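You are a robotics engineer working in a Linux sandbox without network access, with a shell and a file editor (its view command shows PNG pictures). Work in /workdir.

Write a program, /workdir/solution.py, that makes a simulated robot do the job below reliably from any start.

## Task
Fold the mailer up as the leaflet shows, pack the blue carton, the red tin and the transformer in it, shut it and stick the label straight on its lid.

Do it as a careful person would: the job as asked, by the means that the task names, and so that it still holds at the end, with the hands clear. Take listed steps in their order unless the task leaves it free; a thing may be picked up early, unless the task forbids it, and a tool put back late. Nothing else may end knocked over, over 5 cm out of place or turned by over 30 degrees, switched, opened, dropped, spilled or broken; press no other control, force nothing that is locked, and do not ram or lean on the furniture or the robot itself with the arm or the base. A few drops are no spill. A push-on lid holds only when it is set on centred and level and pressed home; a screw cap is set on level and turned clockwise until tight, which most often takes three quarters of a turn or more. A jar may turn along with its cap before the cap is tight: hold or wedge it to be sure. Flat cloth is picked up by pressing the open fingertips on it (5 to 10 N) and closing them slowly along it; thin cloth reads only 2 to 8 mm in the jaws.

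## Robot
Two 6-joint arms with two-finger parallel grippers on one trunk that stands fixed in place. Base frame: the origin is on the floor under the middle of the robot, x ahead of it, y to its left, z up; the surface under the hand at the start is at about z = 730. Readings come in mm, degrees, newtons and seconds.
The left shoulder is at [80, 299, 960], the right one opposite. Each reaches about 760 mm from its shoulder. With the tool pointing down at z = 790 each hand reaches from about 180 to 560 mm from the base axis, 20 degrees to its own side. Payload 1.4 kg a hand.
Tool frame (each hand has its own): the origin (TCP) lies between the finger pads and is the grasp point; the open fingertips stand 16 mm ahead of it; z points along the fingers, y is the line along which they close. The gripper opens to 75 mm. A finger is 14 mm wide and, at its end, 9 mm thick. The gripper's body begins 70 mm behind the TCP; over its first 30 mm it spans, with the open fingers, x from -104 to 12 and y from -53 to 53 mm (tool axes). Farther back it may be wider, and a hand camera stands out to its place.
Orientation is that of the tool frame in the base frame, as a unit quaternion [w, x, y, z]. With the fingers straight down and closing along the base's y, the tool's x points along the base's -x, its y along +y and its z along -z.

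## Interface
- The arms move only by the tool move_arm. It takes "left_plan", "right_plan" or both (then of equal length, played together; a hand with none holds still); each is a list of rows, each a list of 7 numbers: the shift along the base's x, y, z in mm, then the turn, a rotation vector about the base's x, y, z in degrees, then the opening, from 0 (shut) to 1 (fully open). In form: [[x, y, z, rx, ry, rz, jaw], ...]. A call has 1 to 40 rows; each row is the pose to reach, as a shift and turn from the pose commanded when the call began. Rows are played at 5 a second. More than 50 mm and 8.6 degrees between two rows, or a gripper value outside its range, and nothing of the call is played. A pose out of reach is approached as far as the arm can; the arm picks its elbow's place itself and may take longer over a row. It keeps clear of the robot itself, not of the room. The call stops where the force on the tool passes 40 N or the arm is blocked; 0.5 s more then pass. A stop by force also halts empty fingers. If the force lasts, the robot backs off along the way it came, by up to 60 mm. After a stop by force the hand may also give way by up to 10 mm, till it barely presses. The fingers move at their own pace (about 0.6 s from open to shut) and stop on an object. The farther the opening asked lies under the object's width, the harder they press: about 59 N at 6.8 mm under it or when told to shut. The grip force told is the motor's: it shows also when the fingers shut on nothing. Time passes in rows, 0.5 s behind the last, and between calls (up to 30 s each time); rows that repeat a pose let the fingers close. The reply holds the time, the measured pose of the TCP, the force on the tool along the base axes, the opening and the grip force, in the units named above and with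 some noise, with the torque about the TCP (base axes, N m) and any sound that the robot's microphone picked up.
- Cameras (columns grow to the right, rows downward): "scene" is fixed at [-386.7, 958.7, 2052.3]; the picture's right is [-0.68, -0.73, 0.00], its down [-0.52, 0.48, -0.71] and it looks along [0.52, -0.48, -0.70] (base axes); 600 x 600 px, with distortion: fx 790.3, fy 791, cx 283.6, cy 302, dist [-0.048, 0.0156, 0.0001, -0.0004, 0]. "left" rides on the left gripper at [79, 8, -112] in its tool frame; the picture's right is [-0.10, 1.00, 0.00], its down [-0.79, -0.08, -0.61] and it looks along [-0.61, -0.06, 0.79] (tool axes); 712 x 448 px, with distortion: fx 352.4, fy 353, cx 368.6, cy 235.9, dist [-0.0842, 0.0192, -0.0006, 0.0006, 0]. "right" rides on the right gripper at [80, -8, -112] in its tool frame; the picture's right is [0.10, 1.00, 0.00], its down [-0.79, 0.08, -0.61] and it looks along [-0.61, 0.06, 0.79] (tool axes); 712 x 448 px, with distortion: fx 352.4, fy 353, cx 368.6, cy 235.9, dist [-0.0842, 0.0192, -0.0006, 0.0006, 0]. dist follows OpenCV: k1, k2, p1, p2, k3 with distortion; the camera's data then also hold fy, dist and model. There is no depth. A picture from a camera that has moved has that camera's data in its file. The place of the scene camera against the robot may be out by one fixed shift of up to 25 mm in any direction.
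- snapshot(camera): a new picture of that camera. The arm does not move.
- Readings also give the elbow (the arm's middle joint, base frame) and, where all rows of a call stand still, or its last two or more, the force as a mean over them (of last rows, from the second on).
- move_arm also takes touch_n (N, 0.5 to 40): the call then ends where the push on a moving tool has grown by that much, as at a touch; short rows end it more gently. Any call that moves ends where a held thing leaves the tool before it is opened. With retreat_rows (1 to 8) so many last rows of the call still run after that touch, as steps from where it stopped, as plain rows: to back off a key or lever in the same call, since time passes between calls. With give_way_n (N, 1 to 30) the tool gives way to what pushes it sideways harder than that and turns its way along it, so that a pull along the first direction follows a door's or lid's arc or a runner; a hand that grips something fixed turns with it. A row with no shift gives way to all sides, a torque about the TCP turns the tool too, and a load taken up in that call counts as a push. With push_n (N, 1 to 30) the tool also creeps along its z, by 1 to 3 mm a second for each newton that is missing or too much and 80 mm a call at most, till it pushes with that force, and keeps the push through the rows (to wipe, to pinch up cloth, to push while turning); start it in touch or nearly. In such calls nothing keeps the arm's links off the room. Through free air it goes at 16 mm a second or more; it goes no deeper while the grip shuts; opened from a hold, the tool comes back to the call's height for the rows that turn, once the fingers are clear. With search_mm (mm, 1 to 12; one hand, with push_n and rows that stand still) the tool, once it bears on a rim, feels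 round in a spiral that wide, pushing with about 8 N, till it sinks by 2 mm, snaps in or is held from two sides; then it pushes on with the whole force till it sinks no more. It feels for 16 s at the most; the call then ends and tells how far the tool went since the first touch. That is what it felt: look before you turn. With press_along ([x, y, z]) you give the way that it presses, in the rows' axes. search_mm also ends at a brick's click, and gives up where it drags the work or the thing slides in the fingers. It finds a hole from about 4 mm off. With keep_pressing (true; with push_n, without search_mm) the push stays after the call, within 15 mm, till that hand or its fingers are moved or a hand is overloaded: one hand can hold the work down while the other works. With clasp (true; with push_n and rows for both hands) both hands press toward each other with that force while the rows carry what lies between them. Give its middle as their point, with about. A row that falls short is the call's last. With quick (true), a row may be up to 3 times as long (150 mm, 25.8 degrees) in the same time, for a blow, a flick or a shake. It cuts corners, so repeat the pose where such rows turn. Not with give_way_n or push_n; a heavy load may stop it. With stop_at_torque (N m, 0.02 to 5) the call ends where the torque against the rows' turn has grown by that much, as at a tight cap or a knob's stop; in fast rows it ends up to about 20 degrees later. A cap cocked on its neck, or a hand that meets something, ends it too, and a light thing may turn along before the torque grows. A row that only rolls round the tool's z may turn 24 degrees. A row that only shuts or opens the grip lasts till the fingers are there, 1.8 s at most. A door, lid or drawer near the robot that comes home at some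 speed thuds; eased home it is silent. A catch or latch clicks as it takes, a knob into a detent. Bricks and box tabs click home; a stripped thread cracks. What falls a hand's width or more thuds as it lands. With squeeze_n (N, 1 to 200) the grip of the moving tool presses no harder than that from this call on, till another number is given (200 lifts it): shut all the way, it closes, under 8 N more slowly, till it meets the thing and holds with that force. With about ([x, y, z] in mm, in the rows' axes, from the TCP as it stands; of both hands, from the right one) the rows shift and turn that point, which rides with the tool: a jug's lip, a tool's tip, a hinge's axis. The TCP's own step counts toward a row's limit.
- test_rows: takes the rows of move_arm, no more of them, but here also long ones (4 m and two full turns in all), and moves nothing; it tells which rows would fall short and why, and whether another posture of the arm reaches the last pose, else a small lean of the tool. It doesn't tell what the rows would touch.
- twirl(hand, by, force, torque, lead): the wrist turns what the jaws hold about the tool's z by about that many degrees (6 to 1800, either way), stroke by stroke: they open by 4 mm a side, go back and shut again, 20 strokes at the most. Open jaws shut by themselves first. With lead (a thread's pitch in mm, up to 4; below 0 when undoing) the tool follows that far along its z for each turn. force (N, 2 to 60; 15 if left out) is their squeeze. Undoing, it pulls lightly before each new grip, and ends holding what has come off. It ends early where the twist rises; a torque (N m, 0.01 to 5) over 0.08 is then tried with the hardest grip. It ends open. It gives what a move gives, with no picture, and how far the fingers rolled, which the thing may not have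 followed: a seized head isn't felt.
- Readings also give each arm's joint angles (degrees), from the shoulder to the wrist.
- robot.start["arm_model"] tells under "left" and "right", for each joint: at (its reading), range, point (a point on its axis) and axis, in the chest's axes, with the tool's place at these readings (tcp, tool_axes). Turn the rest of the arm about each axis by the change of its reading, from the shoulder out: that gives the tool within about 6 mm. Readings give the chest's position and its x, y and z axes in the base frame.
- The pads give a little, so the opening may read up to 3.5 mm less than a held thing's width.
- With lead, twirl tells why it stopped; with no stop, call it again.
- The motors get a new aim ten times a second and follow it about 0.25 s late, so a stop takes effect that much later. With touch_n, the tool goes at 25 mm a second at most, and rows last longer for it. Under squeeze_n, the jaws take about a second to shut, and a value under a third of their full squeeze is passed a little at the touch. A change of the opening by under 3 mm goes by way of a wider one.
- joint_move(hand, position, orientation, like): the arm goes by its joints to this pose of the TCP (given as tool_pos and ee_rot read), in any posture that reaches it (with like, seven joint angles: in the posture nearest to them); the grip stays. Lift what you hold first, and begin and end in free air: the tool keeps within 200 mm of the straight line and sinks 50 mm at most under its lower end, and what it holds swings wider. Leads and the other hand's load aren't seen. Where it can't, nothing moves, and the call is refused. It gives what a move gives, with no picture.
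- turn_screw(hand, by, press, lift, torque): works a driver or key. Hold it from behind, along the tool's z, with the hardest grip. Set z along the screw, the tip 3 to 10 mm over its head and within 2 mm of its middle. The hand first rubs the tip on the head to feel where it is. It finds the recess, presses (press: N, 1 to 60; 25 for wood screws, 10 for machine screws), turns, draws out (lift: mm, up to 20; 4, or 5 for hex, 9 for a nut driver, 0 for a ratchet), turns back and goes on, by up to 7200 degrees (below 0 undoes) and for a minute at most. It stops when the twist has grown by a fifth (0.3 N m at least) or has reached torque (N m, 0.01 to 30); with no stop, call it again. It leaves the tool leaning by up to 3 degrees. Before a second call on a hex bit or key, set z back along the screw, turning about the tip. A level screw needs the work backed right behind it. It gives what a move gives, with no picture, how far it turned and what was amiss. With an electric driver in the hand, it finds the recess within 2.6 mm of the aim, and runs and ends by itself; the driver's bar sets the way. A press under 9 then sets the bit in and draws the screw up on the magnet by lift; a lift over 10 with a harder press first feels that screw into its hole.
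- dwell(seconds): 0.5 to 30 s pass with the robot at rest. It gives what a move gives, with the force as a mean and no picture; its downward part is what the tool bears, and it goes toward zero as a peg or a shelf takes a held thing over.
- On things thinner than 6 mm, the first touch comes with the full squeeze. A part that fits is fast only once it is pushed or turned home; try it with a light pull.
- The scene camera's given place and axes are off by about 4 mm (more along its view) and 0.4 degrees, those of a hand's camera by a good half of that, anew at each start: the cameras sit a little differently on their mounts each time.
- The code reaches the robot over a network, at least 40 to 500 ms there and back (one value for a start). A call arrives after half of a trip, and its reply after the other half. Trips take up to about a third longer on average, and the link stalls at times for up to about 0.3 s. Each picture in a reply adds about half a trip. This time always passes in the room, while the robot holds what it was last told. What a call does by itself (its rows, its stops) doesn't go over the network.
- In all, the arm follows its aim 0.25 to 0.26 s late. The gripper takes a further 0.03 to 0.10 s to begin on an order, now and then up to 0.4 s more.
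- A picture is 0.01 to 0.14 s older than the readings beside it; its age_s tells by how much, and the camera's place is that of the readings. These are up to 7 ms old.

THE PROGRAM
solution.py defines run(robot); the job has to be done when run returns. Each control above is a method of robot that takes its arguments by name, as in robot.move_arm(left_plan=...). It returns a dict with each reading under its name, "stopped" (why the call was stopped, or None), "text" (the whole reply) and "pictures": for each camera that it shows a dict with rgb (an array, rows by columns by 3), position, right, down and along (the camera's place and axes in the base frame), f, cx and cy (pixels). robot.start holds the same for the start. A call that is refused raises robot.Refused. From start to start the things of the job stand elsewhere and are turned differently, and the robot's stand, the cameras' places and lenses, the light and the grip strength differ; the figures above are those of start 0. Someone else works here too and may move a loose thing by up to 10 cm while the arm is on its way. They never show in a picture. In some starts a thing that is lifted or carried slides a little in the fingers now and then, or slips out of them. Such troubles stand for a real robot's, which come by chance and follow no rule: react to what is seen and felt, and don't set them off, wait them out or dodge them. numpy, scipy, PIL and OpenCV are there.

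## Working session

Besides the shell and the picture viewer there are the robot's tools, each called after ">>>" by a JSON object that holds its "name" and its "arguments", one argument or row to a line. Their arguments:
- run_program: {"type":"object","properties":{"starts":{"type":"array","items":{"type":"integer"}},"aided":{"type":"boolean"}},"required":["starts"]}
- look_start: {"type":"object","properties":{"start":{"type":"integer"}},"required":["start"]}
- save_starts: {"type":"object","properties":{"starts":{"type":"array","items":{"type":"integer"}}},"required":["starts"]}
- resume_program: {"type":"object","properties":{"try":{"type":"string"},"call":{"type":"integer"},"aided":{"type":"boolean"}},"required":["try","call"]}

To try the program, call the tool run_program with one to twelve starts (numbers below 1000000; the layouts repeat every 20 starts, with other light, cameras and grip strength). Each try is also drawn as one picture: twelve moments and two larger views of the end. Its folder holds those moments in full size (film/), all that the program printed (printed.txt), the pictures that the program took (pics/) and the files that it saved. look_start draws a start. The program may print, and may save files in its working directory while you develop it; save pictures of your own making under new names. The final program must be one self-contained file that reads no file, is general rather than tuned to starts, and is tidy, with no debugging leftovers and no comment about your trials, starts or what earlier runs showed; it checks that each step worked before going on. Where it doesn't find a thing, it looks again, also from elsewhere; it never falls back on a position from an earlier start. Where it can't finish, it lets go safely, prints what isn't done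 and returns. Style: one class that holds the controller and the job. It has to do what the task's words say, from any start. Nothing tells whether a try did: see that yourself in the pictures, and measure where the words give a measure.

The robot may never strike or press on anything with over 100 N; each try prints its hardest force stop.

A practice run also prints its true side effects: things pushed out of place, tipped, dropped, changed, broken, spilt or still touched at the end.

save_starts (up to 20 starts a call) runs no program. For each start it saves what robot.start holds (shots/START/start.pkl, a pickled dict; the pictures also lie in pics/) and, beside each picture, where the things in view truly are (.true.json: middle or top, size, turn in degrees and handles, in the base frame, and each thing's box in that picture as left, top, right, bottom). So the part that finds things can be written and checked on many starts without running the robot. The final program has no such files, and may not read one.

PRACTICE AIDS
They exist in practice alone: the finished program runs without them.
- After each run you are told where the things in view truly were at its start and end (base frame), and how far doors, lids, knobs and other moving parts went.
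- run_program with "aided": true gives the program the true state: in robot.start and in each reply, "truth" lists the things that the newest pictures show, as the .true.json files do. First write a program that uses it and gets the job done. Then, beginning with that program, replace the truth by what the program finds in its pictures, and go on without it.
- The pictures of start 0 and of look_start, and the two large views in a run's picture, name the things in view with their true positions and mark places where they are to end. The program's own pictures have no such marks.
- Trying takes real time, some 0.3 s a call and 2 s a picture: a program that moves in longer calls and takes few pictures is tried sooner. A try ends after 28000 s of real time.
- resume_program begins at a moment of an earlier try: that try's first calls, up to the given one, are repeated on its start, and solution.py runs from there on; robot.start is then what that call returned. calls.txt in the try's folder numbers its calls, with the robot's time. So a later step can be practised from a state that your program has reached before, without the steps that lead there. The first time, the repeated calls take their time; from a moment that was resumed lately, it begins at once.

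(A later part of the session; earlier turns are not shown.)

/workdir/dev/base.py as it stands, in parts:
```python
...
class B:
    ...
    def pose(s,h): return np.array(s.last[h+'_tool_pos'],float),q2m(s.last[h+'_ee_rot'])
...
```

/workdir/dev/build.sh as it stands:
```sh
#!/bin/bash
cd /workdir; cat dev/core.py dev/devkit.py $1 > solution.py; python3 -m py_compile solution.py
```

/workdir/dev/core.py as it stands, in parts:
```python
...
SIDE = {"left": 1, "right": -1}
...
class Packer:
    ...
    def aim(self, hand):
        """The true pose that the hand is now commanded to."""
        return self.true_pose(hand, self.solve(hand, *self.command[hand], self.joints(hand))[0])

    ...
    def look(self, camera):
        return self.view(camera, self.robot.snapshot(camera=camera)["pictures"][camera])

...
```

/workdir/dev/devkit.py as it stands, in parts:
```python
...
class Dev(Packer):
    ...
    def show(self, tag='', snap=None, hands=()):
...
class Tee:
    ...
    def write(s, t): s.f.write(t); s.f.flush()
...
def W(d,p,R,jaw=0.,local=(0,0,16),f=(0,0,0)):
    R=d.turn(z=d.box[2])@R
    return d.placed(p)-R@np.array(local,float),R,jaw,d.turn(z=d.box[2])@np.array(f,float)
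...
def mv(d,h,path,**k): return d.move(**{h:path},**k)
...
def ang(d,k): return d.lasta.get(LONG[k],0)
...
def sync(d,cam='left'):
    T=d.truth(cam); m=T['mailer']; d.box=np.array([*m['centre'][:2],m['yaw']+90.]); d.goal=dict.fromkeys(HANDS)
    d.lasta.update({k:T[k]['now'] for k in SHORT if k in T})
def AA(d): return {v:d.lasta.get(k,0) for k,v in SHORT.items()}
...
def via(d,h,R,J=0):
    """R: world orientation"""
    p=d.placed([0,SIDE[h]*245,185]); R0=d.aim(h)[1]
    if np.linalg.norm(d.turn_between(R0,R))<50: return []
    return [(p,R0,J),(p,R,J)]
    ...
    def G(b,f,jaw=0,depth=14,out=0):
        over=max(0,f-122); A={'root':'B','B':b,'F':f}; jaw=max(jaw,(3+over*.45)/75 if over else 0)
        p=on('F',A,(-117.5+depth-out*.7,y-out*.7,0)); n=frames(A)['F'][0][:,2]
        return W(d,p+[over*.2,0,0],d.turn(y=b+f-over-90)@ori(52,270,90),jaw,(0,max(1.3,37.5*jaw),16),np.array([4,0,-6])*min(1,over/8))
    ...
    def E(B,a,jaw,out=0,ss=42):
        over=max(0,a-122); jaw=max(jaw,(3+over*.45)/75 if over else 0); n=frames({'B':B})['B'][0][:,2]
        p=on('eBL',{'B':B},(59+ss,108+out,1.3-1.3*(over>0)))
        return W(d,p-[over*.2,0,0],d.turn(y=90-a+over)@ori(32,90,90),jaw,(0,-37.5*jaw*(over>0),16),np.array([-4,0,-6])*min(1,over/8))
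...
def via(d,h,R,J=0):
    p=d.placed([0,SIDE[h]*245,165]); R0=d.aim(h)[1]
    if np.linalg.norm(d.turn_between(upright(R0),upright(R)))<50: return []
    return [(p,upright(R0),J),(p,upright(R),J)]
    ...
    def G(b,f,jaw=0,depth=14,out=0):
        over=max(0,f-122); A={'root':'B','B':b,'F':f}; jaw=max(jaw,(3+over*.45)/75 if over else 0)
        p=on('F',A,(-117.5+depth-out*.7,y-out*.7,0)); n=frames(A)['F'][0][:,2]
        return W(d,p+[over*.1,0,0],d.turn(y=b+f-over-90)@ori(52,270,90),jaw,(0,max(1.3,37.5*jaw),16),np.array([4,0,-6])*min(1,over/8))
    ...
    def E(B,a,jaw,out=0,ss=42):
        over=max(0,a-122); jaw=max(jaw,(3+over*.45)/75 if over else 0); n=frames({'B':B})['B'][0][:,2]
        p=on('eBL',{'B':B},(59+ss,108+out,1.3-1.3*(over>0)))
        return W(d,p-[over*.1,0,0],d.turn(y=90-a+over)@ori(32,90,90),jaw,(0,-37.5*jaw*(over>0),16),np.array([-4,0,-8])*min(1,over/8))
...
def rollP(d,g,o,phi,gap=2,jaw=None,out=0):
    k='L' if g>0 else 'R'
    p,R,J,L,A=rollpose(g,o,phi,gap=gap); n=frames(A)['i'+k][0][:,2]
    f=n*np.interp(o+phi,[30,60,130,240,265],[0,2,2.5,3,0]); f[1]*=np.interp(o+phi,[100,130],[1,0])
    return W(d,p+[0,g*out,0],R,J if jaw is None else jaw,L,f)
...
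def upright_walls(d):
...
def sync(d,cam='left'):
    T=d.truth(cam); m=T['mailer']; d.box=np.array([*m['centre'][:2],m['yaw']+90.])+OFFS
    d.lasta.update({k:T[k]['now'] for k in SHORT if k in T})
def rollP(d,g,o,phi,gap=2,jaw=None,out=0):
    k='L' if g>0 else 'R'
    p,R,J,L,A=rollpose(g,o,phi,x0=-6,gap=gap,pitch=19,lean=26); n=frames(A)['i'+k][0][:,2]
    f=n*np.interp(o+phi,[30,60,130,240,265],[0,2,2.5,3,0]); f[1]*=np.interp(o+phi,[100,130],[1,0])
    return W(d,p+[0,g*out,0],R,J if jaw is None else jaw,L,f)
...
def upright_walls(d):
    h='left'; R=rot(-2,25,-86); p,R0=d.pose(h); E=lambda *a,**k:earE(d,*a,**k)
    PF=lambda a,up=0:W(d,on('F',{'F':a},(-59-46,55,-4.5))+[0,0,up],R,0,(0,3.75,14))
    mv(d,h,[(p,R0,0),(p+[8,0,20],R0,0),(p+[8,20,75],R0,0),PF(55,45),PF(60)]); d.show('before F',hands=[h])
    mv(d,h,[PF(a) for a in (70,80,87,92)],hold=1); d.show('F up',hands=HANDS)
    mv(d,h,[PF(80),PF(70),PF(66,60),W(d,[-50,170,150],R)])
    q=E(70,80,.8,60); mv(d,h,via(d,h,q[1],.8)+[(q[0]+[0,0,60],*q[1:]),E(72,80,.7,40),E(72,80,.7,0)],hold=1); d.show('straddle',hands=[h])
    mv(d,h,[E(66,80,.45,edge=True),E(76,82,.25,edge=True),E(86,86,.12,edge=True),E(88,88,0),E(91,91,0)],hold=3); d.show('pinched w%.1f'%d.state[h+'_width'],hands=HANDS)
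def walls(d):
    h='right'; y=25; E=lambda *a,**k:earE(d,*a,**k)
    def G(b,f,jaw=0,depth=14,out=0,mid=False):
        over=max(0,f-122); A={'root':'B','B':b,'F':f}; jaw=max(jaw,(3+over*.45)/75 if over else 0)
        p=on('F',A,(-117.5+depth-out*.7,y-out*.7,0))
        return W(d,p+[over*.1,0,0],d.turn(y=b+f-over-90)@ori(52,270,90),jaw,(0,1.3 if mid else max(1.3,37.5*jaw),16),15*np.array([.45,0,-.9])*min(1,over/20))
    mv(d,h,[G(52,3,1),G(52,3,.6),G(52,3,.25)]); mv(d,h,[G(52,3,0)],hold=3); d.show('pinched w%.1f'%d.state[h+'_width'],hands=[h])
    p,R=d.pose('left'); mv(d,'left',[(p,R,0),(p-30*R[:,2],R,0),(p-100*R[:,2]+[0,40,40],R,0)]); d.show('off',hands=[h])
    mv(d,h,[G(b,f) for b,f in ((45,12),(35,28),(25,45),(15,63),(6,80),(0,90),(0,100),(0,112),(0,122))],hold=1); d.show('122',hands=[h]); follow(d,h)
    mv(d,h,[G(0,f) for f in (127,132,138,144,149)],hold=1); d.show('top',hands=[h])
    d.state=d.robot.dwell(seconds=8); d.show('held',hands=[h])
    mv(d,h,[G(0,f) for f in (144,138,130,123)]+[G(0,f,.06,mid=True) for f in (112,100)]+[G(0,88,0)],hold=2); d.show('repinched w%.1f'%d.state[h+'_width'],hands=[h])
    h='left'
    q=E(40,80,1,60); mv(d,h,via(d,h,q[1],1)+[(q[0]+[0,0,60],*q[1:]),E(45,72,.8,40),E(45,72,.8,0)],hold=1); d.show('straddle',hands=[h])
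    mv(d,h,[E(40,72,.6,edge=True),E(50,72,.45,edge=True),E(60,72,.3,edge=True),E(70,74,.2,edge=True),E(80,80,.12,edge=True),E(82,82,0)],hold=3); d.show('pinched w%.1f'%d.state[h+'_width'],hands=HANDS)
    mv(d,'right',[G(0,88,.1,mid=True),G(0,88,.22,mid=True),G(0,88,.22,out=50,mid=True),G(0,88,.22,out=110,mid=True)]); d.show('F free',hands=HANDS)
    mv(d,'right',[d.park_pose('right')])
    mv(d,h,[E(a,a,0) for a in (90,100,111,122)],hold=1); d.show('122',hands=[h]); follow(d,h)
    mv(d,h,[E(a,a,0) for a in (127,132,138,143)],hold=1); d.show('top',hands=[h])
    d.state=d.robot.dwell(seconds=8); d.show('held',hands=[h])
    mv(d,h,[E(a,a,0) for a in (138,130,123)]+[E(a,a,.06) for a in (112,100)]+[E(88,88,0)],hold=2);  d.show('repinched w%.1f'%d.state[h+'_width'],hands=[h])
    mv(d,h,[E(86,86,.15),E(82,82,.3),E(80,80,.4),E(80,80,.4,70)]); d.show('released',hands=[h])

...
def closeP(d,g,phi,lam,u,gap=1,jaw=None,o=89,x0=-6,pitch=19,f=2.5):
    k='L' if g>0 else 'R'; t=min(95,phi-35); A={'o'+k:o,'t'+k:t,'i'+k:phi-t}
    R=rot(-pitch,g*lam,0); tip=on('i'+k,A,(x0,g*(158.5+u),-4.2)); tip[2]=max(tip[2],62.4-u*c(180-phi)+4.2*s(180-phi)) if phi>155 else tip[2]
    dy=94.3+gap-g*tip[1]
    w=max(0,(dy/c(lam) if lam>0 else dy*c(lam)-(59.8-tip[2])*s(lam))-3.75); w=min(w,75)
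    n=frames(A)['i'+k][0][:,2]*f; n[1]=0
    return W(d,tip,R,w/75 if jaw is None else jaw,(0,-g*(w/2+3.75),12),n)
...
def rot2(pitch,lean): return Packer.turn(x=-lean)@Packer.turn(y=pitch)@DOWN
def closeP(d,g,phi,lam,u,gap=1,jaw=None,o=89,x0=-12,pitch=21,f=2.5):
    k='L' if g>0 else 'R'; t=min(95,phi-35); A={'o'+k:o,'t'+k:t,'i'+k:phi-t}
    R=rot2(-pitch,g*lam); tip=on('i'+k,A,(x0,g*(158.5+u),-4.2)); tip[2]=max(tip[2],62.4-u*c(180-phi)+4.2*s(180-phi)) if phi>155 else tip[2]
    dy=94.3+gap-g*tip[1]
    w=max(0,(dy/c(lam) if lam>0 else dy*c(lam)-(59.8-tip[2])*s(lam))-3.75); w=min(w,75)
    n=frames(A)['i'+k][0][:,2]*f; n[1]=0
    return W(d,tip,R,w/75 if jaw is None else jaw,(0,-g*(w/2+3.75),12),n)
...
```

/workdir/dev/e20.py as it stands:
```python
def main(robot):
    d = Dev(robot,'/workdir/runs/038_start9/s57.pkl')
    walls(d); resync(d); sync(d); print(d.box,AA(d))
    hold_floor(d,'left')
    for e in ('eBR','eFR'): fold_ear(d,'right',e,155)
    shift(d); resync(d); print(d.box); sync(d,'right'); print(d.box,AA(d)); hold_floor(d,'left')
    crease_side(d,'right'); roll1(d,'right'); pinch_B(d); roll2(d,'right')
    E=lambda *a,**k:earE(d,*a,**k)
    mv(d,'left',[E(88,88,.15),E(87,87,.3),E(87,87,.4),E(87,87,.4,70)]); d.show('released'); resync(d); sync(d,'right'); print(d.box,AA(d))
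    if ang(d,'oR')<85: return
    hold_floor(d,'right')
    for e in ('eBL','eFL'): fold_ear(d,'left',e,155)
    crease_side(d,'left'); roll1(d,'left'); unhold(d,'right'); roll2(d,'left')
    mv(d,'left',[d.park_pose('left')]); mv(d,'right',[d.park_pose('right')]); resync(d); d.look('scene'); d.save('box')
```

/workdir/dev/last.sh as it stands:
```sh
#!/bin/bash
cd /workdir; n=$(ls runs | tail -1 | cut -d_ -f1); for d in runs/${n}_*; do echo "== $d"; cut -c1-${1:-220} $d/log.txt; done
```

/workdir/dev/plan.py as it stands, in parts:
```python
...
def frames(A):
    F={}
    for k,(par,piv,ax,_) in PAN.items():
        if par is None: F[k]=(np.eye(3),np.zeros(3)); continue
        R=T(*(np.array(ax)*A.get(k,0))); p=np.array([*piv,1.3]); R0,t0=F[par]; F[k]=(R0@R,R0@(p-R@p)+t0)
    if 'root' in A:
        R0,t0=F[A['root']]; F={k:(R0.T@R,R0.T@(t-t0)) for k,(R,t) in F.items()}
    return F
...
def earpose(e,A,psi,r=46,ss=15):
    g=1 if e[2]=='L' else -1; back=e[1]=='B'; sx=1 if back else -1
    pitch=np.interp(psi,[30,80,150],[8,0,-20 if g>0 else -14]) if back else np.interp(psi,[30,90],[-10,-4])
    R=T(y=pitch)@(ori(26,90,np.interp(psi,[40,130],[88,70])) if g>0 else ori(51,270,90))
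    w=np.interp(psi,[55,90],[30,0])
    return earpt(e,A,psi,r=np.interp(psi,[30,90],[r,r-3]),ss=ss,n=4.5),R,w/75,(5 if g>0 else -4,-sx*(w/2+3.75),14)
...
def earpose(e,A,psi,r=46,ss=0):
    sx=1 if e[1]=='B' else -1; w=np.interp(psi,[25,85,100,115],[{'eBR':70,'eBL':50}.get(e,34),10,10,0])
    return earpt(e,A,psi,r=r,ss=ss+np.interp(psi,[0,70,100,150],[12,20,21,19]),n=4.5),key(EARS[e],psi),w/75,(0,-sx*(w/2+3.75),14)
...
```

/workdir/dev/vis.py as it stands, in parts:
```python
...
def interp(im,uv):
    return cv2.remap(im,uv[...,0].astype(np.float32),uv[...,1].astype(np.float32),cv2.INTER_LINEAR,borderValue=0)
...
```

```bash
cd /workdir
cat >> dev/devkit.py <<'E'
def roll1(d,h):
    g=SIDE[h]; k='L' if g>0 else 'R'; P=lambda *a,**kw:rollP(d,g,*a,**kw)
    p,R,J,f=P(-6,40,out=20); mv(d,h,[(p+[0,0,15],R,J),(p,R,J),P(-6,40,out=10)]); d.show('under',hands=[h])
    for part in (((0,40),(8,40),(18,40),(32,40),(46,40),(60,40)),((75,40),(84,44),(85,55))):
        mv(d,h,[P(*q) for q in part],step=12); d.show('%s'%(part[-1],),hands=[h])
        if ang(d,'o'+k)<min(part[-1][0],90)-35: raise RuntimeError('lost')
def roll15(d,h):
    mv(d,h,[rollP(d,SIDE[h],*q) for q in ((85,72),(85,90))],step=12); d.show('90',hands=[h])
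def fold_ear(d,h,e,top=150):
    A={'F':ang(d,'F'),'B':ang(d,'B')}; g=SIDE[h]
    def P(psi,k=1,r=46,up=0,jaw=None):
        Rf=frames({**A,e:psi})[e][0]; p,R,J,L=earpose(e,A,psi,r)
        return W(d,p+[0,0,up],R,J if jaw is None else jaw,L,k*np.interp(psi,[0,20,160],[0,1.5,2.5])*Rf[:,2])
    p,R,J,f=P(-14 if e[1]=='F' else -8,0); sx=1 if e[1]=='B' else -1; mv(d,h,via(d,h,R,J)+[(p+[sx*25,70*g,100],R,J),(p+[sx*28,40*g,45],R,J),(p+[sx*12,8*g,8],R,J),(p,R,J)])
    mv(d,h,[P(a) for a in (0,10,20,32,45,60,75,90,102,114,126,138,top)],hold=18); d.show(e,hands=[h])
    u=-10*(g>0); mv(d,h,[P(140,.5,up=u*.2,jaw=0),P(125,.3,up=u*.7,jaw=0),P(110,.1,up=u,jaw=0),P(95,0,up=u,jaw=0),P(78,0,up=u,jaw=0),P(78,0,up=u,jaw=0)]); p,R=d.aim(h); mv(d,h,[(p+[-8,25*g,10],R,0),(p+[-10,45*g,60],R,0)]); d.show('rel')
def pinch_B(d):
    upright_walls(d)
E
sed -i "s/pinch_B(d); roll2/pinch_B(d); roll15(d,'right'); roll2/; s/unhold(d,'right'); roll2/roll15(d,'left'); unhold(d,'right'); roll2/" dev/e20.py; sed -i 's/E(88,88,0),E(91,91,0)\]/E(88,88,0),E(89,89,0)]/' dev/devkit.py; dev/build.sh dev/e20.py
```

```text
(no output)
```

>>> {"name": "resume_program", "arguments": {
  "try": "038_start9",
  "call": 57,
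  "aided": true
}}

```text
start 9: the program ran to its end; ended at 382 s after 111 calls; force stops 0; side effects: spares box front is still touched; spares box left side is still touched; spares box left inner is still touched; picture: runs/072_start9/film.png
truly, at the start (base frame, mm): mailer middle [324.0, 65.0, 742.0], turned -90.0 degrees; blue carton middle [545.0, 303.0, 752.0], turned 91.0 degrees; mailer inside top [328.0, 65.0, 744.0], turned -90.0 degrees; red tin middle [370.0, 329.0, 751.0], turned -144.0 degrees; transformer middle [545.0, 369.0, 752.0], turned 177.0 degrees; label middle [492.0, -210.0, 816.0], turned -90.0 degrees; mailer right front ear middle [237.0, -51.0, 742.0], turned to -0.0 degrees (shut 90.0, open 0.0); mailer right outer wall middle [324.0, -58.0, 742.0], turned to 0.0 degrees (shut 90.0, open 0.0); mailer right wall top middle [324.0, -90.0, 742.0], turned to -0.0 degrees (shut 90.0, open 0.0); mailer right inner wall middle [324.0, -122.0, 742.0], turned to -0.0 degrees (shut 90.0, open 0.0); mailer left inner wall middle [324.0, 252.0, 742.0], turned to -0.0 degrees (shut 90.0, open 0.0); mailer front wall middle [236.0, 65.0, 742.0], turned to 0.0 degrees (shut 90.0, open 0.0); mailer left wall top middle [324.0, 220.0, 742.0], turned to -0.0 degrees (shut 90.0, open 0.0); mailer right back ear middle [411.0, -51.0, 742.0], turned to 0.0 degrees (shut 90.0, open 0.0); mailer left outer wall middle [324.0, 187.0, 742.0], turned to 0.0 degrees (shut 90.0, open 0.0); packing board middle [394.0, 65.0, 735.0], turned -90.0 degrees
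truly, at the end (base frame, mm): mailer middle [261.0, 301.0, 965.0], turned -90.0 degrees; blue carton middle [545.0, 303.0, 752.0], turned 91.0 degrees; red tin middle [370.0, 329.0, 751.0], turned -144.0 degrees; transformer middle [545.0, 369.0, 752.0], turned 177.0 degrees; label middle [492.0, -210.0, 816.0], turned -90.0 degrees; mailer left front ear middle [256.0, 391.0, 1012.0], turned to 89.9 degrees (shut 90.0, open 0.0); mailer left outer wall middle [281.0, 394.0, 985.0], turned to 90.4 degrees (shut 90.0, open 0.0); mailer left inner wall middle [284.0, 388.0, 988.0], turned to 119.0 degrees (shut 90.0, open 0.0); mailer left wall top middle [303.0, 391.0, 1007.0], turned to 60.6 degrees (shut 90.0, open 0.0); mailer left back ear middle [309.0, 391.0, 961.0], turned to 89.9 degrees (shut 90.0, open 0.0); mailer front wall middle [236.0, 301.0, 1029.0], turned to 82.1 degrees (shut 90.0, open 0.0); mailer back wall middle [327.0, 301.0, 942.0], turned to 82.3 degrees (shut 90.0, open 0.0); mailer left lid wing middle [396.0, 405.0, 995.0], turned to -1.4 degrees (shut 90.0, open 0.0); mailer lid middle [395.0, 302.0, 995.0], turned to -0.2 degrees (shut 90.0, open 0.0); mailer right front ear middle [257.0, 211.0, 1014.0], turned to 88.2 degrees (shut 90.0, open 0.0); mailer right back ear middle [310.0, 209.0, 962.0], turned to 85.4 degrees (shut 90.0, open 0.0)
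truly, parts that move: mailer right front ear turns from 90 (shut) to 0 (open) degrees: -0 at the start, -17.8 to 163.6 on the way, 88.2 at the end; mailer right outer wall turns from 90 (shut) to 0 (open) degrees: 0 at the start, 0 to 90.4 on the way, 49.2 at the end; mailer right wall top turns from 90 (shut) to 0 (open) degrees: -0 at the start, -0 to 98.1 on the way, 51.7 at the end; mailer right inner wall turns from 90 (shut) to 0 (open) degrees: -0 at the start, -0 to 110.8 on the way, 60.8 at the end; mailer left inner wall turns from 90 (shut) to 0 (open) degrees: -0 at the start, -0 to 119.4 on the way, 119 at the end; mailer front wall turns from 90 (shut) to 0 (open) degrees: 0 at the start, 0 to 144.4 on the way, 82.1 at the end; mailer left wall top turns from 90 (shut) to 0 (open) degrees: -0 at the start, -0 to 76.8 on the way, 60.6 at the end; mailer right back ear turns from 90 (shut) to 0 (open) degrees: 0 at the start, -0.7 to 158.4 on the way, 85.4 at the end
```

```bash
cd /workdir; dev/last.sh 200 | tail -n +20 | grep -v "^first\|^down\|^second\|^back\|^under\|hold \["
```

```text
held #79  l err[ 1.3 -2.4 -0.5] F[-2.7  3.6 27. ]
eBR #81 M(327,64,742) y0 t0 B=67.6 wR=0.7 eBR=158 r err[-3.4  0.3 -1.5] F[-1.1 -2.3  1. ]
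rel #83 eBR=90.5
eFR #85 F=84 eFR=164 r err[ 5.6  0.9 -0.4] F[-0.7 -2.3  0.8]
rel #87 F=82.8 eFR=93.6
F pinched w2.1 #89 M(327,65,743) y0 t0 F=87.2 r err[-0.6 -0.7 -0.2] F[-0.4 -1.2  1.4]
shifted #90 M(347,65,743) y0 t0  r err[-0.  -1.1 -0.4] F[-3.4 -0.3  0.8]
free #91 M(347,65,742) y0 t0 F=85.7
[352.   63.3   0. ]
[352.6  64.3   0. ] {'F': 85.7, 'B': 67.6, 'lid': 0.3, 'flap': 0, 'wL': 0.8, 'wR': 0.7, 'eFL': -4.3, 'eFR': 93.5, 'eBL': 0.6, 'eBR': 90.5, 'oL': 0.0, 'tL': 1.0, 'iL': 0.0, 'oR': 0.1, 'tR': 0, 'iR': 0}
held #95  l err[ 2.  -0.8 -0.3] F[-2.5  2.1 28.2]
(60, 40) #107 oR=52.9 tR=47.7 iR=10.2 r err[-0.8 -3.1 -2.4] F[ 0.  -1.6  1.9]
(85, 55) #108 oR=80.5 tR=52.1 r err[-0.2  0.1 -0.3] F[ 0.1 -0.9  4.5]
before F #109 tR=52.9 l err[-0.2 -1.1 -1.5] F[-0.6  1.1  1.3]
F up #110 F=89.7 l err[ 2.6 -0.9 -0.2] F[-2.4  0.8  0.1] r err[ 0.2 -0.6 -0.3] F[1.5 0.  2.1]
straddle #112  l err[ 2.  -1.9  2.4] F[ 2.5  0.2 -0.8]
pinched w1.7 #113 M(346,65,743) y1 t0 eBL=-1.3 oR=82.2 iR=9.2 l err[ 2.7 -0.8  1.2] F[ 2.6  0.  -0.7] r err[ 0.2 -0.6 -0.1] F[ 0.3 -0.5  0.5]
90 #114 M(346,65,742) y1 t0 oR=89.4 tR=73.3 iR=10.5 r err[ 0.5 -1.7 -1.1] F[ 0.1 -0.6  2.7]
(156, -10, 50) w37.5 g0 #115 M(346,66,742) y1 t0 F=86.4 eFR=92.1 eBL=-0.5 oR=90.2 tR=98.1 iR=56.6 r err[-0.6 -2.6 -1.3] F[-1.  -0.6  2.9]
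   ! #116 stopped in row 2 (right hand): the held thing left the tool
(171, -10, 50) w26.6 g2 #117 M(346,66,743) y1 t0 F=85.7 eFR=89.5 eBR=89.5 oR=89.4 tR=75.9 iR=93.9 r err[-1.4 -2.4 -2.8] F[-2.2 -2.6  3.5]
squeezed w14.2 g21 #118 M(347,66,743) y1 t0 oR=90.4 tR=69.2 iR=111 r err[-1.8 -2.1 -4.2] F[-2.9 -4.4  8.8]
open #119 M(347,65,743) y1 t0 oR=89.7 iR=107 r err[-0.1 -1.7 -1.6] F[0.5 0.8 2.1]
press #120 M(347,66,743) y1 t0 tR=70.3 iR=106 r err[ 1.7  1.2 -1.6] F[-2.  -2.  11.6]
press #121  r err[ 2.2  1.2 -1.9] F[-3.  -2.6 23. ]
press #122  r err[4.5 4.3 0. ] F[-1.3 -2.3 27.2]
off #124 B=88.3
released #125 M(347,66,742) y1 t0 
[352.6  65.3   1. ] {'F': 85.7, 'B': 88.3, 'lid': 0.3, 'flap': 0, 'wL': 0.7, 'wR': 0.7, 'eFL': -4.3, 'eFR': 89.5, 'eBL': -0.5, 'eBR': 89.5, 'oL': 0.1, 'tL': 0.9, 'iL': 0.0, 'oR': 89.6, 'tR': 69.9, 'iR
held #130  r err[-0.1  2.8  0.2] F[-1.5 -1.7 23.2]
eBL #132 B=85 eBL=160 l err[-3.3 -1.1 -1.5] F[-2.1  1.4  1.9]
rel #134 
eFL #136 F=84.5 eFL=160 eBL=91.7 oR=86.9 tR=61.3 iR=86 l err[ 3.3  0.3 -0.1] F[0.1 2.1 1.2]
rel #138 eFL=91.3
(60, 40) #150 oL=57.3 tL=40.6 iL=9.7 l err[-0.6  2.9 -1. ] F[ 1.9  1.3 -0.3]
(85, 55) #151 oL=84.5 tL=45.7 iL=11.2 l err[ 0.4 -0.2 -0.7] F[0.1 0.7 2.6]
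90 #152 oL=89.1 tL=71.9 iL=13.1 l err[ 0.7  1.1 -1.1] F[0.6 1.  3.1]
(156, -10, 50) w34.7 g2 #154 M(349,60,742) y2 t0 B=79.7 eBL=90.9 tL=58.1 iL=98.4 tR=52.4 iR=61.7 l err[-3.   6.5 -1.7] F[-1.7  1.7  6.8]
(171, -10, 50) w26.7 g6 #155 M(349,61,742) y2 t0 oL=89.8 tL=57.4 iL=109 l err[-3.2  7.5 -3.2] F[-1.1 -2.1 11.4]
squeezed w12.4 g22 #156 B=81.9 eFL=90 eBL=90 tL=60.1 iL=119 l err[-2.4  7.  -2. ] F[-0.9  2.2  9.2]
open #157 M(349,64,742) y2 t0 tL=62.6 iL=116 l err[-0.7 -0.4 -1.7] F[-1.2  0.6  5.6]
press #158 M(331,68,780) y1 t25 F=82 eFR=88.2 tL=61 iL=119 oR=49.2 iR=60.8 l err[ 8.4 -4.   5.2] F[-2.5  0.6  0.5]
press #159 M(327,69,774) y1 t26  l err[11.6 -5.   8.1] F[-1.5  0.6 -0.5]
press #160 M(322,71,770) y1 t27  l err[16.2 -6.3  9.9] F[-1.7  0.9  0.6]
off #162 M(340,128,862) y2 t23 
saved box call 168 clock 382.0
real 459 s
```

```bash
cd /workdir
cat >> dev/devkit.py <<'E'
def roll2(d,h):
    g=SIDE[h]; P=lambda *a,**k:closeP(d,g,*a,**k); S=lambda t:d.show('%s w%.1f g%.0f'%(t,d.state[h+'_width'],d.state[h+'_grasp_force']),hands=[h])
    mv(d,h,[P(*q) for q in ((102,27,42),(112,22,43),(124,12,45),(135,3,46),(146,-5,47),(156,-10,47))],step=12); S(156)
    p,R,J,f=P(181,-6,44,gap=0,f=0)
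    mv(d,h,[P(164,-10,47),P(171,-10,46),P(177,-8,45,gap=-1),(p,R,J-.03),(p,R,0)],hold=4,squeeze_n=25); S('squeezed')
    mv(d,h,[(p,R,0)],hold=4,squeeze_n=6); S('light')
    for z,f in((2,5),(4,9),(6,12),(8,14)):
        mv(d,h,[(p-[0,0,z],R,0,np.array([0,0,-f]))],hold=2); S('drag %d'%z)
    p,R=d.pose(h)
    mv(d,h,[(p,R,0),(p,R,.35)],hold=2,squeeze_n=200); S('open')
    R=rot2(-21,0); Q=lambda z,J=0,f=0:W(d,[-18,88.5*g,z],R,J,(7,0,16),(0,0,-f))
    mv(d,h,[Q(25,.7),Q(76,.7),Q(76,.35),Q(76,0),Q(70),Q(65),Q(62),Q(60,0,8)],hold=2); S('press')
    for z,f in((58,14),(56,20)): mv(d,h,[Q(z,0,f)],hold=2); S('press')
    mv(d,h,[Q(66),Q(100),W(d,[-10,150*g,140],R)]); d.look(h); d.show('off')
E
cat > dev/e22.py <<'E'
def main(robot):
    d = Dev(robot,'/workdir/runs/072_start9/s114.pkl'); h='right'; b=d.box; sync(d,'right'); print(d.box,AA(d)); d.box=b
    if ang(d,'oR')<80: return
    roll2(d,'right')
E
dev/build.sh dev/e22.py
```

```text
(no output)
```

>>> {"name": "resume_program", "arguments": {
  "try": "072_start9",
  "call": 114,
  "aided": true
}}

```text
start 9: the program ran to its end; ended at 257 s after 1 calls; force stops 1, the hardest at 49 N; side effects: spares box right front ear is still touched; spares box left dust is still touched; picture: runs/073_start9/film.png
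truly, at the start (base frame, mm): mailer middle [324.0, 65.0, 742.0], turned -90.0 degrees; blue carton middle [545.0, 303.0, 752.0], turned 91.0 degrees; mailer inside top [328.0, 65.0, 744.0], turned -90.0 degrees; red tin middle [370.0, 329.0, 751.0], turned -144.0 degrees; transformer middle [545.0, 369.0, 752.0], turned 177.0 degrees; label middle [492.0, -210.0, 816.0], turned -90.0 degrees; mailer right front ear middle [237.0, -51.0, 742.0], turned to -0.0 degrees (shut 90.0, open 0.0); mailer right outer wall middle [324.0, -58.0, 742.0], turned to 0.0 degrees (shut 90.0, open 0.0); mailer right wall top middle [324.0, -90.0, 742.0], turned to -0.0 degrees (shut 90.0, open 0.0); mailer right inner wall middle [324.0, -122.0, 742.0], turned to -0.0 degrees (shut 90.0, open 0.0); mailer left inner wall middle [324.0, 252.0, 742.0], turned to -0.0 degrees (shut 90.0, open 0.0); mailer front wall middle [236.0, 65.0, 742.0], turned to 0.0 degrees (shut 90.0, open 0.0); mailer left wall top middle [324.0, 220.0, 742.0], turned to -0.0 degrees (shut 90.0, open 0.0); mailer right back ear middle [411.0, -51.0, 742.0], turned to 0.0 degrees (shut 90.0, open 0.0); mailer left outer wall middle [324.0, 187.0, 742.0], turned to 0.0 degrees (shut 90.0, open 0.0); packing board middle [394.0, 65.0, 735.0], turned -90.0 degrees
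truly, at the end (base frame, mm): mailer middle [341.0, 35.0, 751.0], turned -70.0 degrees; blue carton middle [545.0, 303.0, 752.0], turned 91.0 degrees; red tin middle [379.0, 329.0, 751.0], turned -142.0 degrees; label middle [492.0, -210.0, 816.0], turned -90.0 degrees; mailer left lid wing middle [406.0, 176.0, 845.0], turned to -14.7 degrees (shut 90.0, open 0.0); mailer left back ear middle [373.0, 171.0, 764.0], turned to 1.8 degrees (shut 90.0, open 0.0); mailer right front ear middle [336.0, -78.0, 788.0], turned to 48.1 degrees (shut 90.0, open 0.0); mailer front wall middle [282.0, 16.0, 780.0], turned to 84.6 degrees (shut 90.0, open 0.0); mailer right outer wall middle [382.0, -80.0, 760.0], turned to -0.3 degrees (shut 90.0, open 0.0); mailer right back ear middle [440.0, -45.0, 789.0], turned to 31.2 degrees (shut 90.0, open 0.0); mailer back wall middle [413.0, 63.0, 773.0], turned to 49.8 degrees (shut 90.0, open 0.0); mailer right wall top middle [393.0, -110.0, 762.0], turned to 0.9 degrees (shut 90.0, open 0.0); mailer lid middle [436.0, 78.0, 852.0], turned to 32.7 degrees (shut 90.0, open 0.0); mailer left outer wall middle [299.0, 150.0, 743.0], turned to 2.5 degrees (shut 90.0, open 0.0); packing board middle [394.0, 65.0, 735.0], turned -90.0 degrees; mailer left wall top middle [288.0, 181.0, 742.0], turned to 2.6 degrees (shut 90.0, open 0.0)
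truly, parts that move: mailer right front ear turns from 90 (shut) to 0 (open) degrees: -0 at the start, -14.1 to 170.2 on the way, 48.1 at the end; mailer right outer wall turns from 90 (shut) to 0 (open) degrees: 0 at the start, -1.8 to 1.1 on the way, -0.3 at the end; mailer right wall top turns from 90 (shut) to 0 (open) degrees: -0 at the start, -0 to 1.8 on the way, 0.9 at the end; mailer right inner wall turns from 90 (shut) to 0 (open) degrees: -0 at the start, -0 to 0.1 on the way, 0.1 at the end; mailer left inner wall turns from 90 (shut) to 0 (open) degrees: -0 at the start, -0 to 0.5 on the way, 0.4 at the end; mailer front wall turns from 90 (shut) to 0 (open) degrees: 0 at the start, 0 to 143.1 on the way, 84.6 at the end; mailer left wall top turns from 90 (shut) to 0 (open) degrees: -0 at the start, -0 to 2.6 on the way, 2.6 at the end; mailer right back ear turns from 90 (shut) to 0 (open) degrees: 0 at the start, 0 to 31.4 on the way, 31.2 at the end
```

```bash
cd /workdir; dev/last.sh 260
```

```text
== runs/073_start9
RESYNC right
[346.6  34.3  20. ] {'F': 84.6, 'B': 49.8, 'lid': 32.7, 'flap': 0, 'wL': -14.7, 'wR': 0.7, 'eFL': -4.3, 'eFR': 48.1, 'eBL': 1.8, 'eBR': 31.2, 'oL': 2.5, 'tL': 1.0, 'iL': 0.0, 'oR': -0.3, 'tR': 0.9, 'iR': 10.5}
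real 2 s
```

```bash
cd /workdir; python3 - <<'E'
s=open('dev/devkit.py').read()
a="mv(d,h,[G(0,f) for f in (144,138,130,123)]+[G(0,f,.06,mid=True) for f in (112,100)]+[G(0,88,0)],hold=2);"
assert s.count(a)==1
s=s.replace(a,"mv(d,h,[G(0,f,.22) for f in (144,138,130,123,115,107,99)]+[G(0,88,.22,mid=True)]); mv(d,h,[G(0,88,.1,mid=True),G(0,88,0)],hold=2);")
a="mv(d,h,[E(a,a,0) for a in (138,130,123)]+[E(a,a,.06) for a in (112,100)]+[E(88,88,0)],hold=2);  d.show('repinched w%.1f'%d.state[h+'_width'],hands=[h])\n    mv(d,h,[E(86,86,.15),E(82,82,.3),E(80,80,.4),E(80,80,.4,70)])"
assert s.count(a)==1
s=s.replace(a,"mv(d,h,[E(a,a,.22,edge=True) for a in (138,130,123,114,105,96)]+[E(85,85,.3),E(80,80,.4),E(80,80,.4,70)])")
open('dev/devkit.py','w').write(s)
E
sed -i "s/if ang(d,'oR')<85: return/if ang(d,'oR')<85 or ang(d,'tR')<73: return/" dev/e20.py; dev/build.sh dev/e20.py
```

```text
(no output)
```

>>> {"name": "resume_program", "arguments": {
  "try": "038_start9",
  "call": 57,
  "aided": true
}}

```text
start 9: the program ran to its end; ended at 289 s after 73 calls; force stops 0; side effects: none; picture: runs/074_start9/film.png
truly, at the start (base frame, mm): mailer middle [324.0, 65.0, 742.0], turned -90.0 degrees; blue carton middle [545.0, 303.0, 752.0], turned 91.0 degrees; mailer inside top [328.0, 65.0, 744.0], turned -90.0 degrees; red tin middle [370.0, 329.0, 751.0], turned -144.0 degrees; transformer middle [545.0, 369.0, 752.0], turned 177.0 degrees; label middle [492.0, -210.0, 816.0], turned -90.0 degrees; mailer right front ear middle [237.0, -51.0, 742.0], turned to -0.0 degrees (shut 90.0, open 0.0); mailer right outer wall middle [324.0, -58.0, 742.0], turned to 0.0 degrees (shut 90.0, open 0.0); mailer right wall top middle [324.0, -90.0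, 742.0], turned to -0.0 degrees (shut 90.0, open 0.0); mailer right inner wall middle [324.0, -122.0, 742.0], turned to -0.0 degrees (shut 90.0, open 0.0); mailer left inner wall middle [324.0, 252.0, 742.0], turned to -0.0 degrees (shut 90.0, open 0.0); mailer front wall middle [236.0, 65.0, 742.0], turned to 0.0 degrees (shut 90.0, open 0.0); mailer left wall top middle [324.0, 220.0, 742.0], turned to -0.0 degrees (shut 90.0, open 0.0); mailer right back ear middle [411.0, -51.0, 742.0], turned to 0.0 degrees (shut 90.0, open 0.0); mailer left outer wall middle [324.0, 187.0, 742.0], turned to 0.0 degrees (shut 90.0, open 0.0); packing board middle [394.0, 65.0, 735.0], turned -90.0 degrees
truly, at the end (base frame, mm): mailer middle [342.0, 63.0, 742.0], turned -86.0 degrees; blue carton middle [545.0, 303.0, 752.0], turned 91.0 degrees; mailer inside top [346.0, 63.0, 744.0], turned -86.0 degrees; red tin middle [370.0, 329.0, 751.0], turned -144.0 degrees; transformer middle [545.0, 369.0, 752.0], turned 177.0 degrees; label middle [492.0, -210.0, 816.0], turned -90.0 degrees; mailer left back ear middle [400.0, 183.0, 769.0], turned to -0.1 degrees (shut 90.0, open 0.0); mailer left inner wall middle [330.0, 249.0, 744.0], turned to 0.0 degrees (shut 90.0, open 0.0); mailer left wall top middle [332.0, 217.0, 743.0], turned to 0.9 degrees (shut 90.0, open 0.0); mailer left lid wing middle [422.0, 172.0, 856.0], turned to 0.5 degrees (shut 90.0, open 0.0); mailer right inner wall middle [349.0, -38.0, 804.0], turned to 61.9 degrees (shut 90.0, open 0.0); mailer left outer wall middle [334.0, 185.0, 743.0], turned to 0.5 degrees (shut 90.0, open 0.0); mailer right wall top middle [351.0, -66.0, 792.0], turned to 48.5 degrees (shut 90.0, open 0.0); mailer right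 lid wing middle [436.0, -35.0, 856.0], turned to -0.2 degrees (shut 90.0, open 0.0); mailer right outer wall middle [350.0, -48.0, 765.0], turned to 51.9 degrees (shut 90.0, open 0.0); mailer right front ear middle [313.0, -28.0, 772.0], turned to 93.5 degrees (shut 90.0, open 0.0)
truly, parts that move: mailer right front ear turns from 90 (shut) to 0 (open) degrees: -0 at the start, -16.1 to 163.6 on the way, 93.5 at the end; mailer right outer wall turns from 90 (shut) to 0 (open) degrees: 0 at the start, 0 to 90.6 on the way, 51.9 at the end; mailer right wall top turns from 90 (shut) to 0 (open) degrees: -0 at the start, -0 to 98.2 on the way, 48.5 at the end; mailer right inner wall turns from 90 (shut) to 0 (open) degrees: -0 at the start, -0 to 105.2 on the way, 61.9 at the end; mailer left inner wall turns from 90 (shut) to 0 (open) degrees: -0 at the start, -0 to -0 on the way, 0 at the end; mailer front wall turns from 90 (shut) to 0 (open) degrees: 0 at the start, 0 to 143.7 on the way, 85.1 at the end; mailer left wall top turns from 90 (shut) to 0 (open) degrees: -0 at the start, -0 to 1.2 on the way, 0.9 at the end; mailer right back ear turns from 90 (shut) to 0 (open) degrees: 0 at the start, -0.6 to 160.3 on the way, 89.5 at the end
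```

```bash
cd /workdir; dev/last.sh 200 | tail -n +6 | grep -v "^first\|^down\|^second\|^back\|^under\|hold \[\|^rel\|^straddle\|^before\|^(60"
```

```text
top #62 M(332,66,742) y0 t0 F=141 eFL=-8.2 eFR=-8.4 oR=0.4 r err[1.2 2.1 0.9] F[-3.  -0.9 13.7]
held #63 F=144 eFL=-16.1 eFR=-16.1 r err[-0.3  2.1  2.1] F[-3.4  0.2 11.6]
repinched w2.0 #65 M(330,68,743) y0 t0 F=87.9 B=38.4 eFL=-3.5 eFR=-4.1 r err[-0.9  0.1  0.6] F[0.6 0.1 0. ]
pinched w1.7 #68 M(326,68,743) y0 t0 B=80.1 lid=-0.1 eBL=0.6 l err[ 1.8 -0.6 -0.1] F[1.5 0.7 0.1] r err[1.7 0.3 0.9] F[ 0.  -0.4  0.5]
F free #69 F=85 l err[ 1.9 -0.6 -0.2] F[ 2.4  0.4 -0.3] r err[-1.4 -1.6 -0.7] F[ 1.2  2.4 -0.3]
122 #71 M(325,67,743) y-1 t0 B=120 eBL=1.9 l err[ 2.6  0.9 -1.1] F[-0.3  0.1  2.4]
  box [331.5  65.8  -0.3]
top #72 M(323,67,743) y-1 t0 B=133 lid=0.7 oL=-1.3 tL=1.2 l err[-1.5  0.2 -2.2] F[2.9 0.6 5.9]
held #73 M(322,67,742) y0 t0 B=134 eBL=0 oL=-0 l err[-0.8  0.4 -1.6] F[1.5 1.3 6. ]
[321.6  65.3   3. ] {'F': 85.0, 'B': 74.8, 'lid': 0.7, 'flap': -0.0, 'wL': 0.6, 'wR': 0, 'eFL': -3.5, 'eFR': -4.1, 'eBL': -1.4, 'eBR': 0, 'oL': 0.0, 'tL': 1.1, 'iL': 0.0, 'oR': 0.4, 'tR': 0, 'iR': 0}
held #79  l err[ 1.3 -1.9 -1.1] F[-1.   1.4 23.4]
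eBR #81 B=68.2 wR=0.7 eBR=160 r err[-3.   1.3  0.8] F[-0.1 -2.   2. ]
eFR #85 F=82.1 eFR=164 r err[ 6.8 -1.  -1. ] F[ 1.2 -1.2  1.5]
F pinched w2.4 #89 M(317,68,743) y3 t0 F=87.6 r err[-0.9 -0.5 -1.3] F[0.6 0.  1.2]
shifted #90 M(337,69,742) y0 t0 F=90.5 r err[ 6.2 -0.5 -1.1] F[-3.  -1.   3.4]
free #91 M(341,64,742) y2 t0 F=85.3
[352.   65.3   0. ]
[346.6  63.3   2. ] {'F': 85.3, 'B': 68.2, 'lid': 0.4, 'flap': -0.0, 'wL': 0.6, 'wR': 0.7, 'eFL': -3.4, 'eFR': 93.3, 'eBL': -1.4, 'eBR': 91.7, 'oL': 0.1, 'tL': 1.0, 'iL': 0.0, 'oR': 0.1, 'tR': 0, 'iR'
held #95  l err[ 1.7 -2.1 -0.7] F[-3.   2.3 26.4]
(85, 55) #107 oR=79.5 tR=51.4 r err[-0.2  0.9 -0.7] F[-0.1 -1.   3.2]
F up #109 F=89.7 l err[ 2.3 -0.9 -0.1] F[-2.4  1.  -0.6] r err[-0.1  0.6 -0.6] F[-0.4  0.5  3. ]
pinched w1.6 #112 M(341,64,742) y3 t0 eBL=-0.5 oR=81.2 iR=10.8 l err[ 1.4 -0.6  1.5] F[1.8 1.7 0.5] r err[-0.3  0.3 -0.5] F[-0.4 -0.9  0.9]
90 #113 M(340,64,743) y3 t0 oR=90 tR=68.7 iR=12.5 r err[-4.7 -2.4 -2.7] F[ 0.4 -0.9  3.1]
156 w35.4 g0 #114 M(340,65,742) y2 t0 F=86.3 eFR=91.8 eBL=0.3 tR=98.2 iR=56.3 r err[-1.9 -4.1 -0.8] F[1.1 1.4 1.7]
squeezed w17.2 g18 #115 F=85.3 eBR=92.7 tR=71.9 iR=99.2 r err[-2.4 -5.7 -4.8] F[-5.  -5.7 11.3]
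light w17.3 g7 #116 tR=70.9 iR=101 r err[-2.2 -5.4 -4.6] F[-2.2 -2.5 10.9]
drag 2 w17.3 g9 #117  r err[-2.5 -4.5 -3.6] F[-2.8 -2.5 14.7]
drag 4 w17.9 g8 #118 iR=103 r err[-1.6 -5.2 -0.6] F[-1.6 -2.5 13. ]
drag 6 w18.2 g9 #119 tR=70.2 r err[-1.5 -5.4 -0.1] F[ 0.1 -0.8 14. ]
drag 8 w18.1 g2 #120 eFR=90.7 eBR=90.8 iR=105 r err[-0.2 -4.   2.5] F[-0.1  0.1  9.8]
open w26.5 g0 #121 M(339,68,743) y1 t0 eFR=89.5 eBL=2.3 eBR=89.5 iR=102 r err[ 0.8 -1.  -1. ] F[-2.4 -2.3  3.7]
press w0.0 g40 #122 M(343,63,743) y4 t0 wR=-0.2 eFR=93 eBL=-1.1 oR=54.7 tR=53.8 iR=65.2 r err[-1.4 -2.8 -0.4] F[0.  0.5 9.2]
press w0.0 g40 #123 eFR=95 oR=56.1 tR=50.1 iR=69.2 r err[-0.2 -3.8 -0.9] F[-0.5  0.  17.1]
press w0.0 g40 #124 eFR=96.1 oR=57 tR=45.5 iR=74.2 r err[ 1.3 -1.3  1. ] F[-1.4  0.5 26.2]
off #126 B=88.5 tR=48.5 iR=61.9
[347.6  62.3   4. ] {'F': 85.3, 'B': 88.5, 'lid': 0.4, 'flap': -0.0, 'wL': 0.5, 'wR': -0.2, 'eFL': -3.4, 'eFR': 93.5, 'eBL': -0.1, 'eBR': 89.5, 'oL': 0.5, 'tL': 0.9, 'iL': 0.0, 'oR': 51.9, 'tR': 48.5,
real 369 s
```

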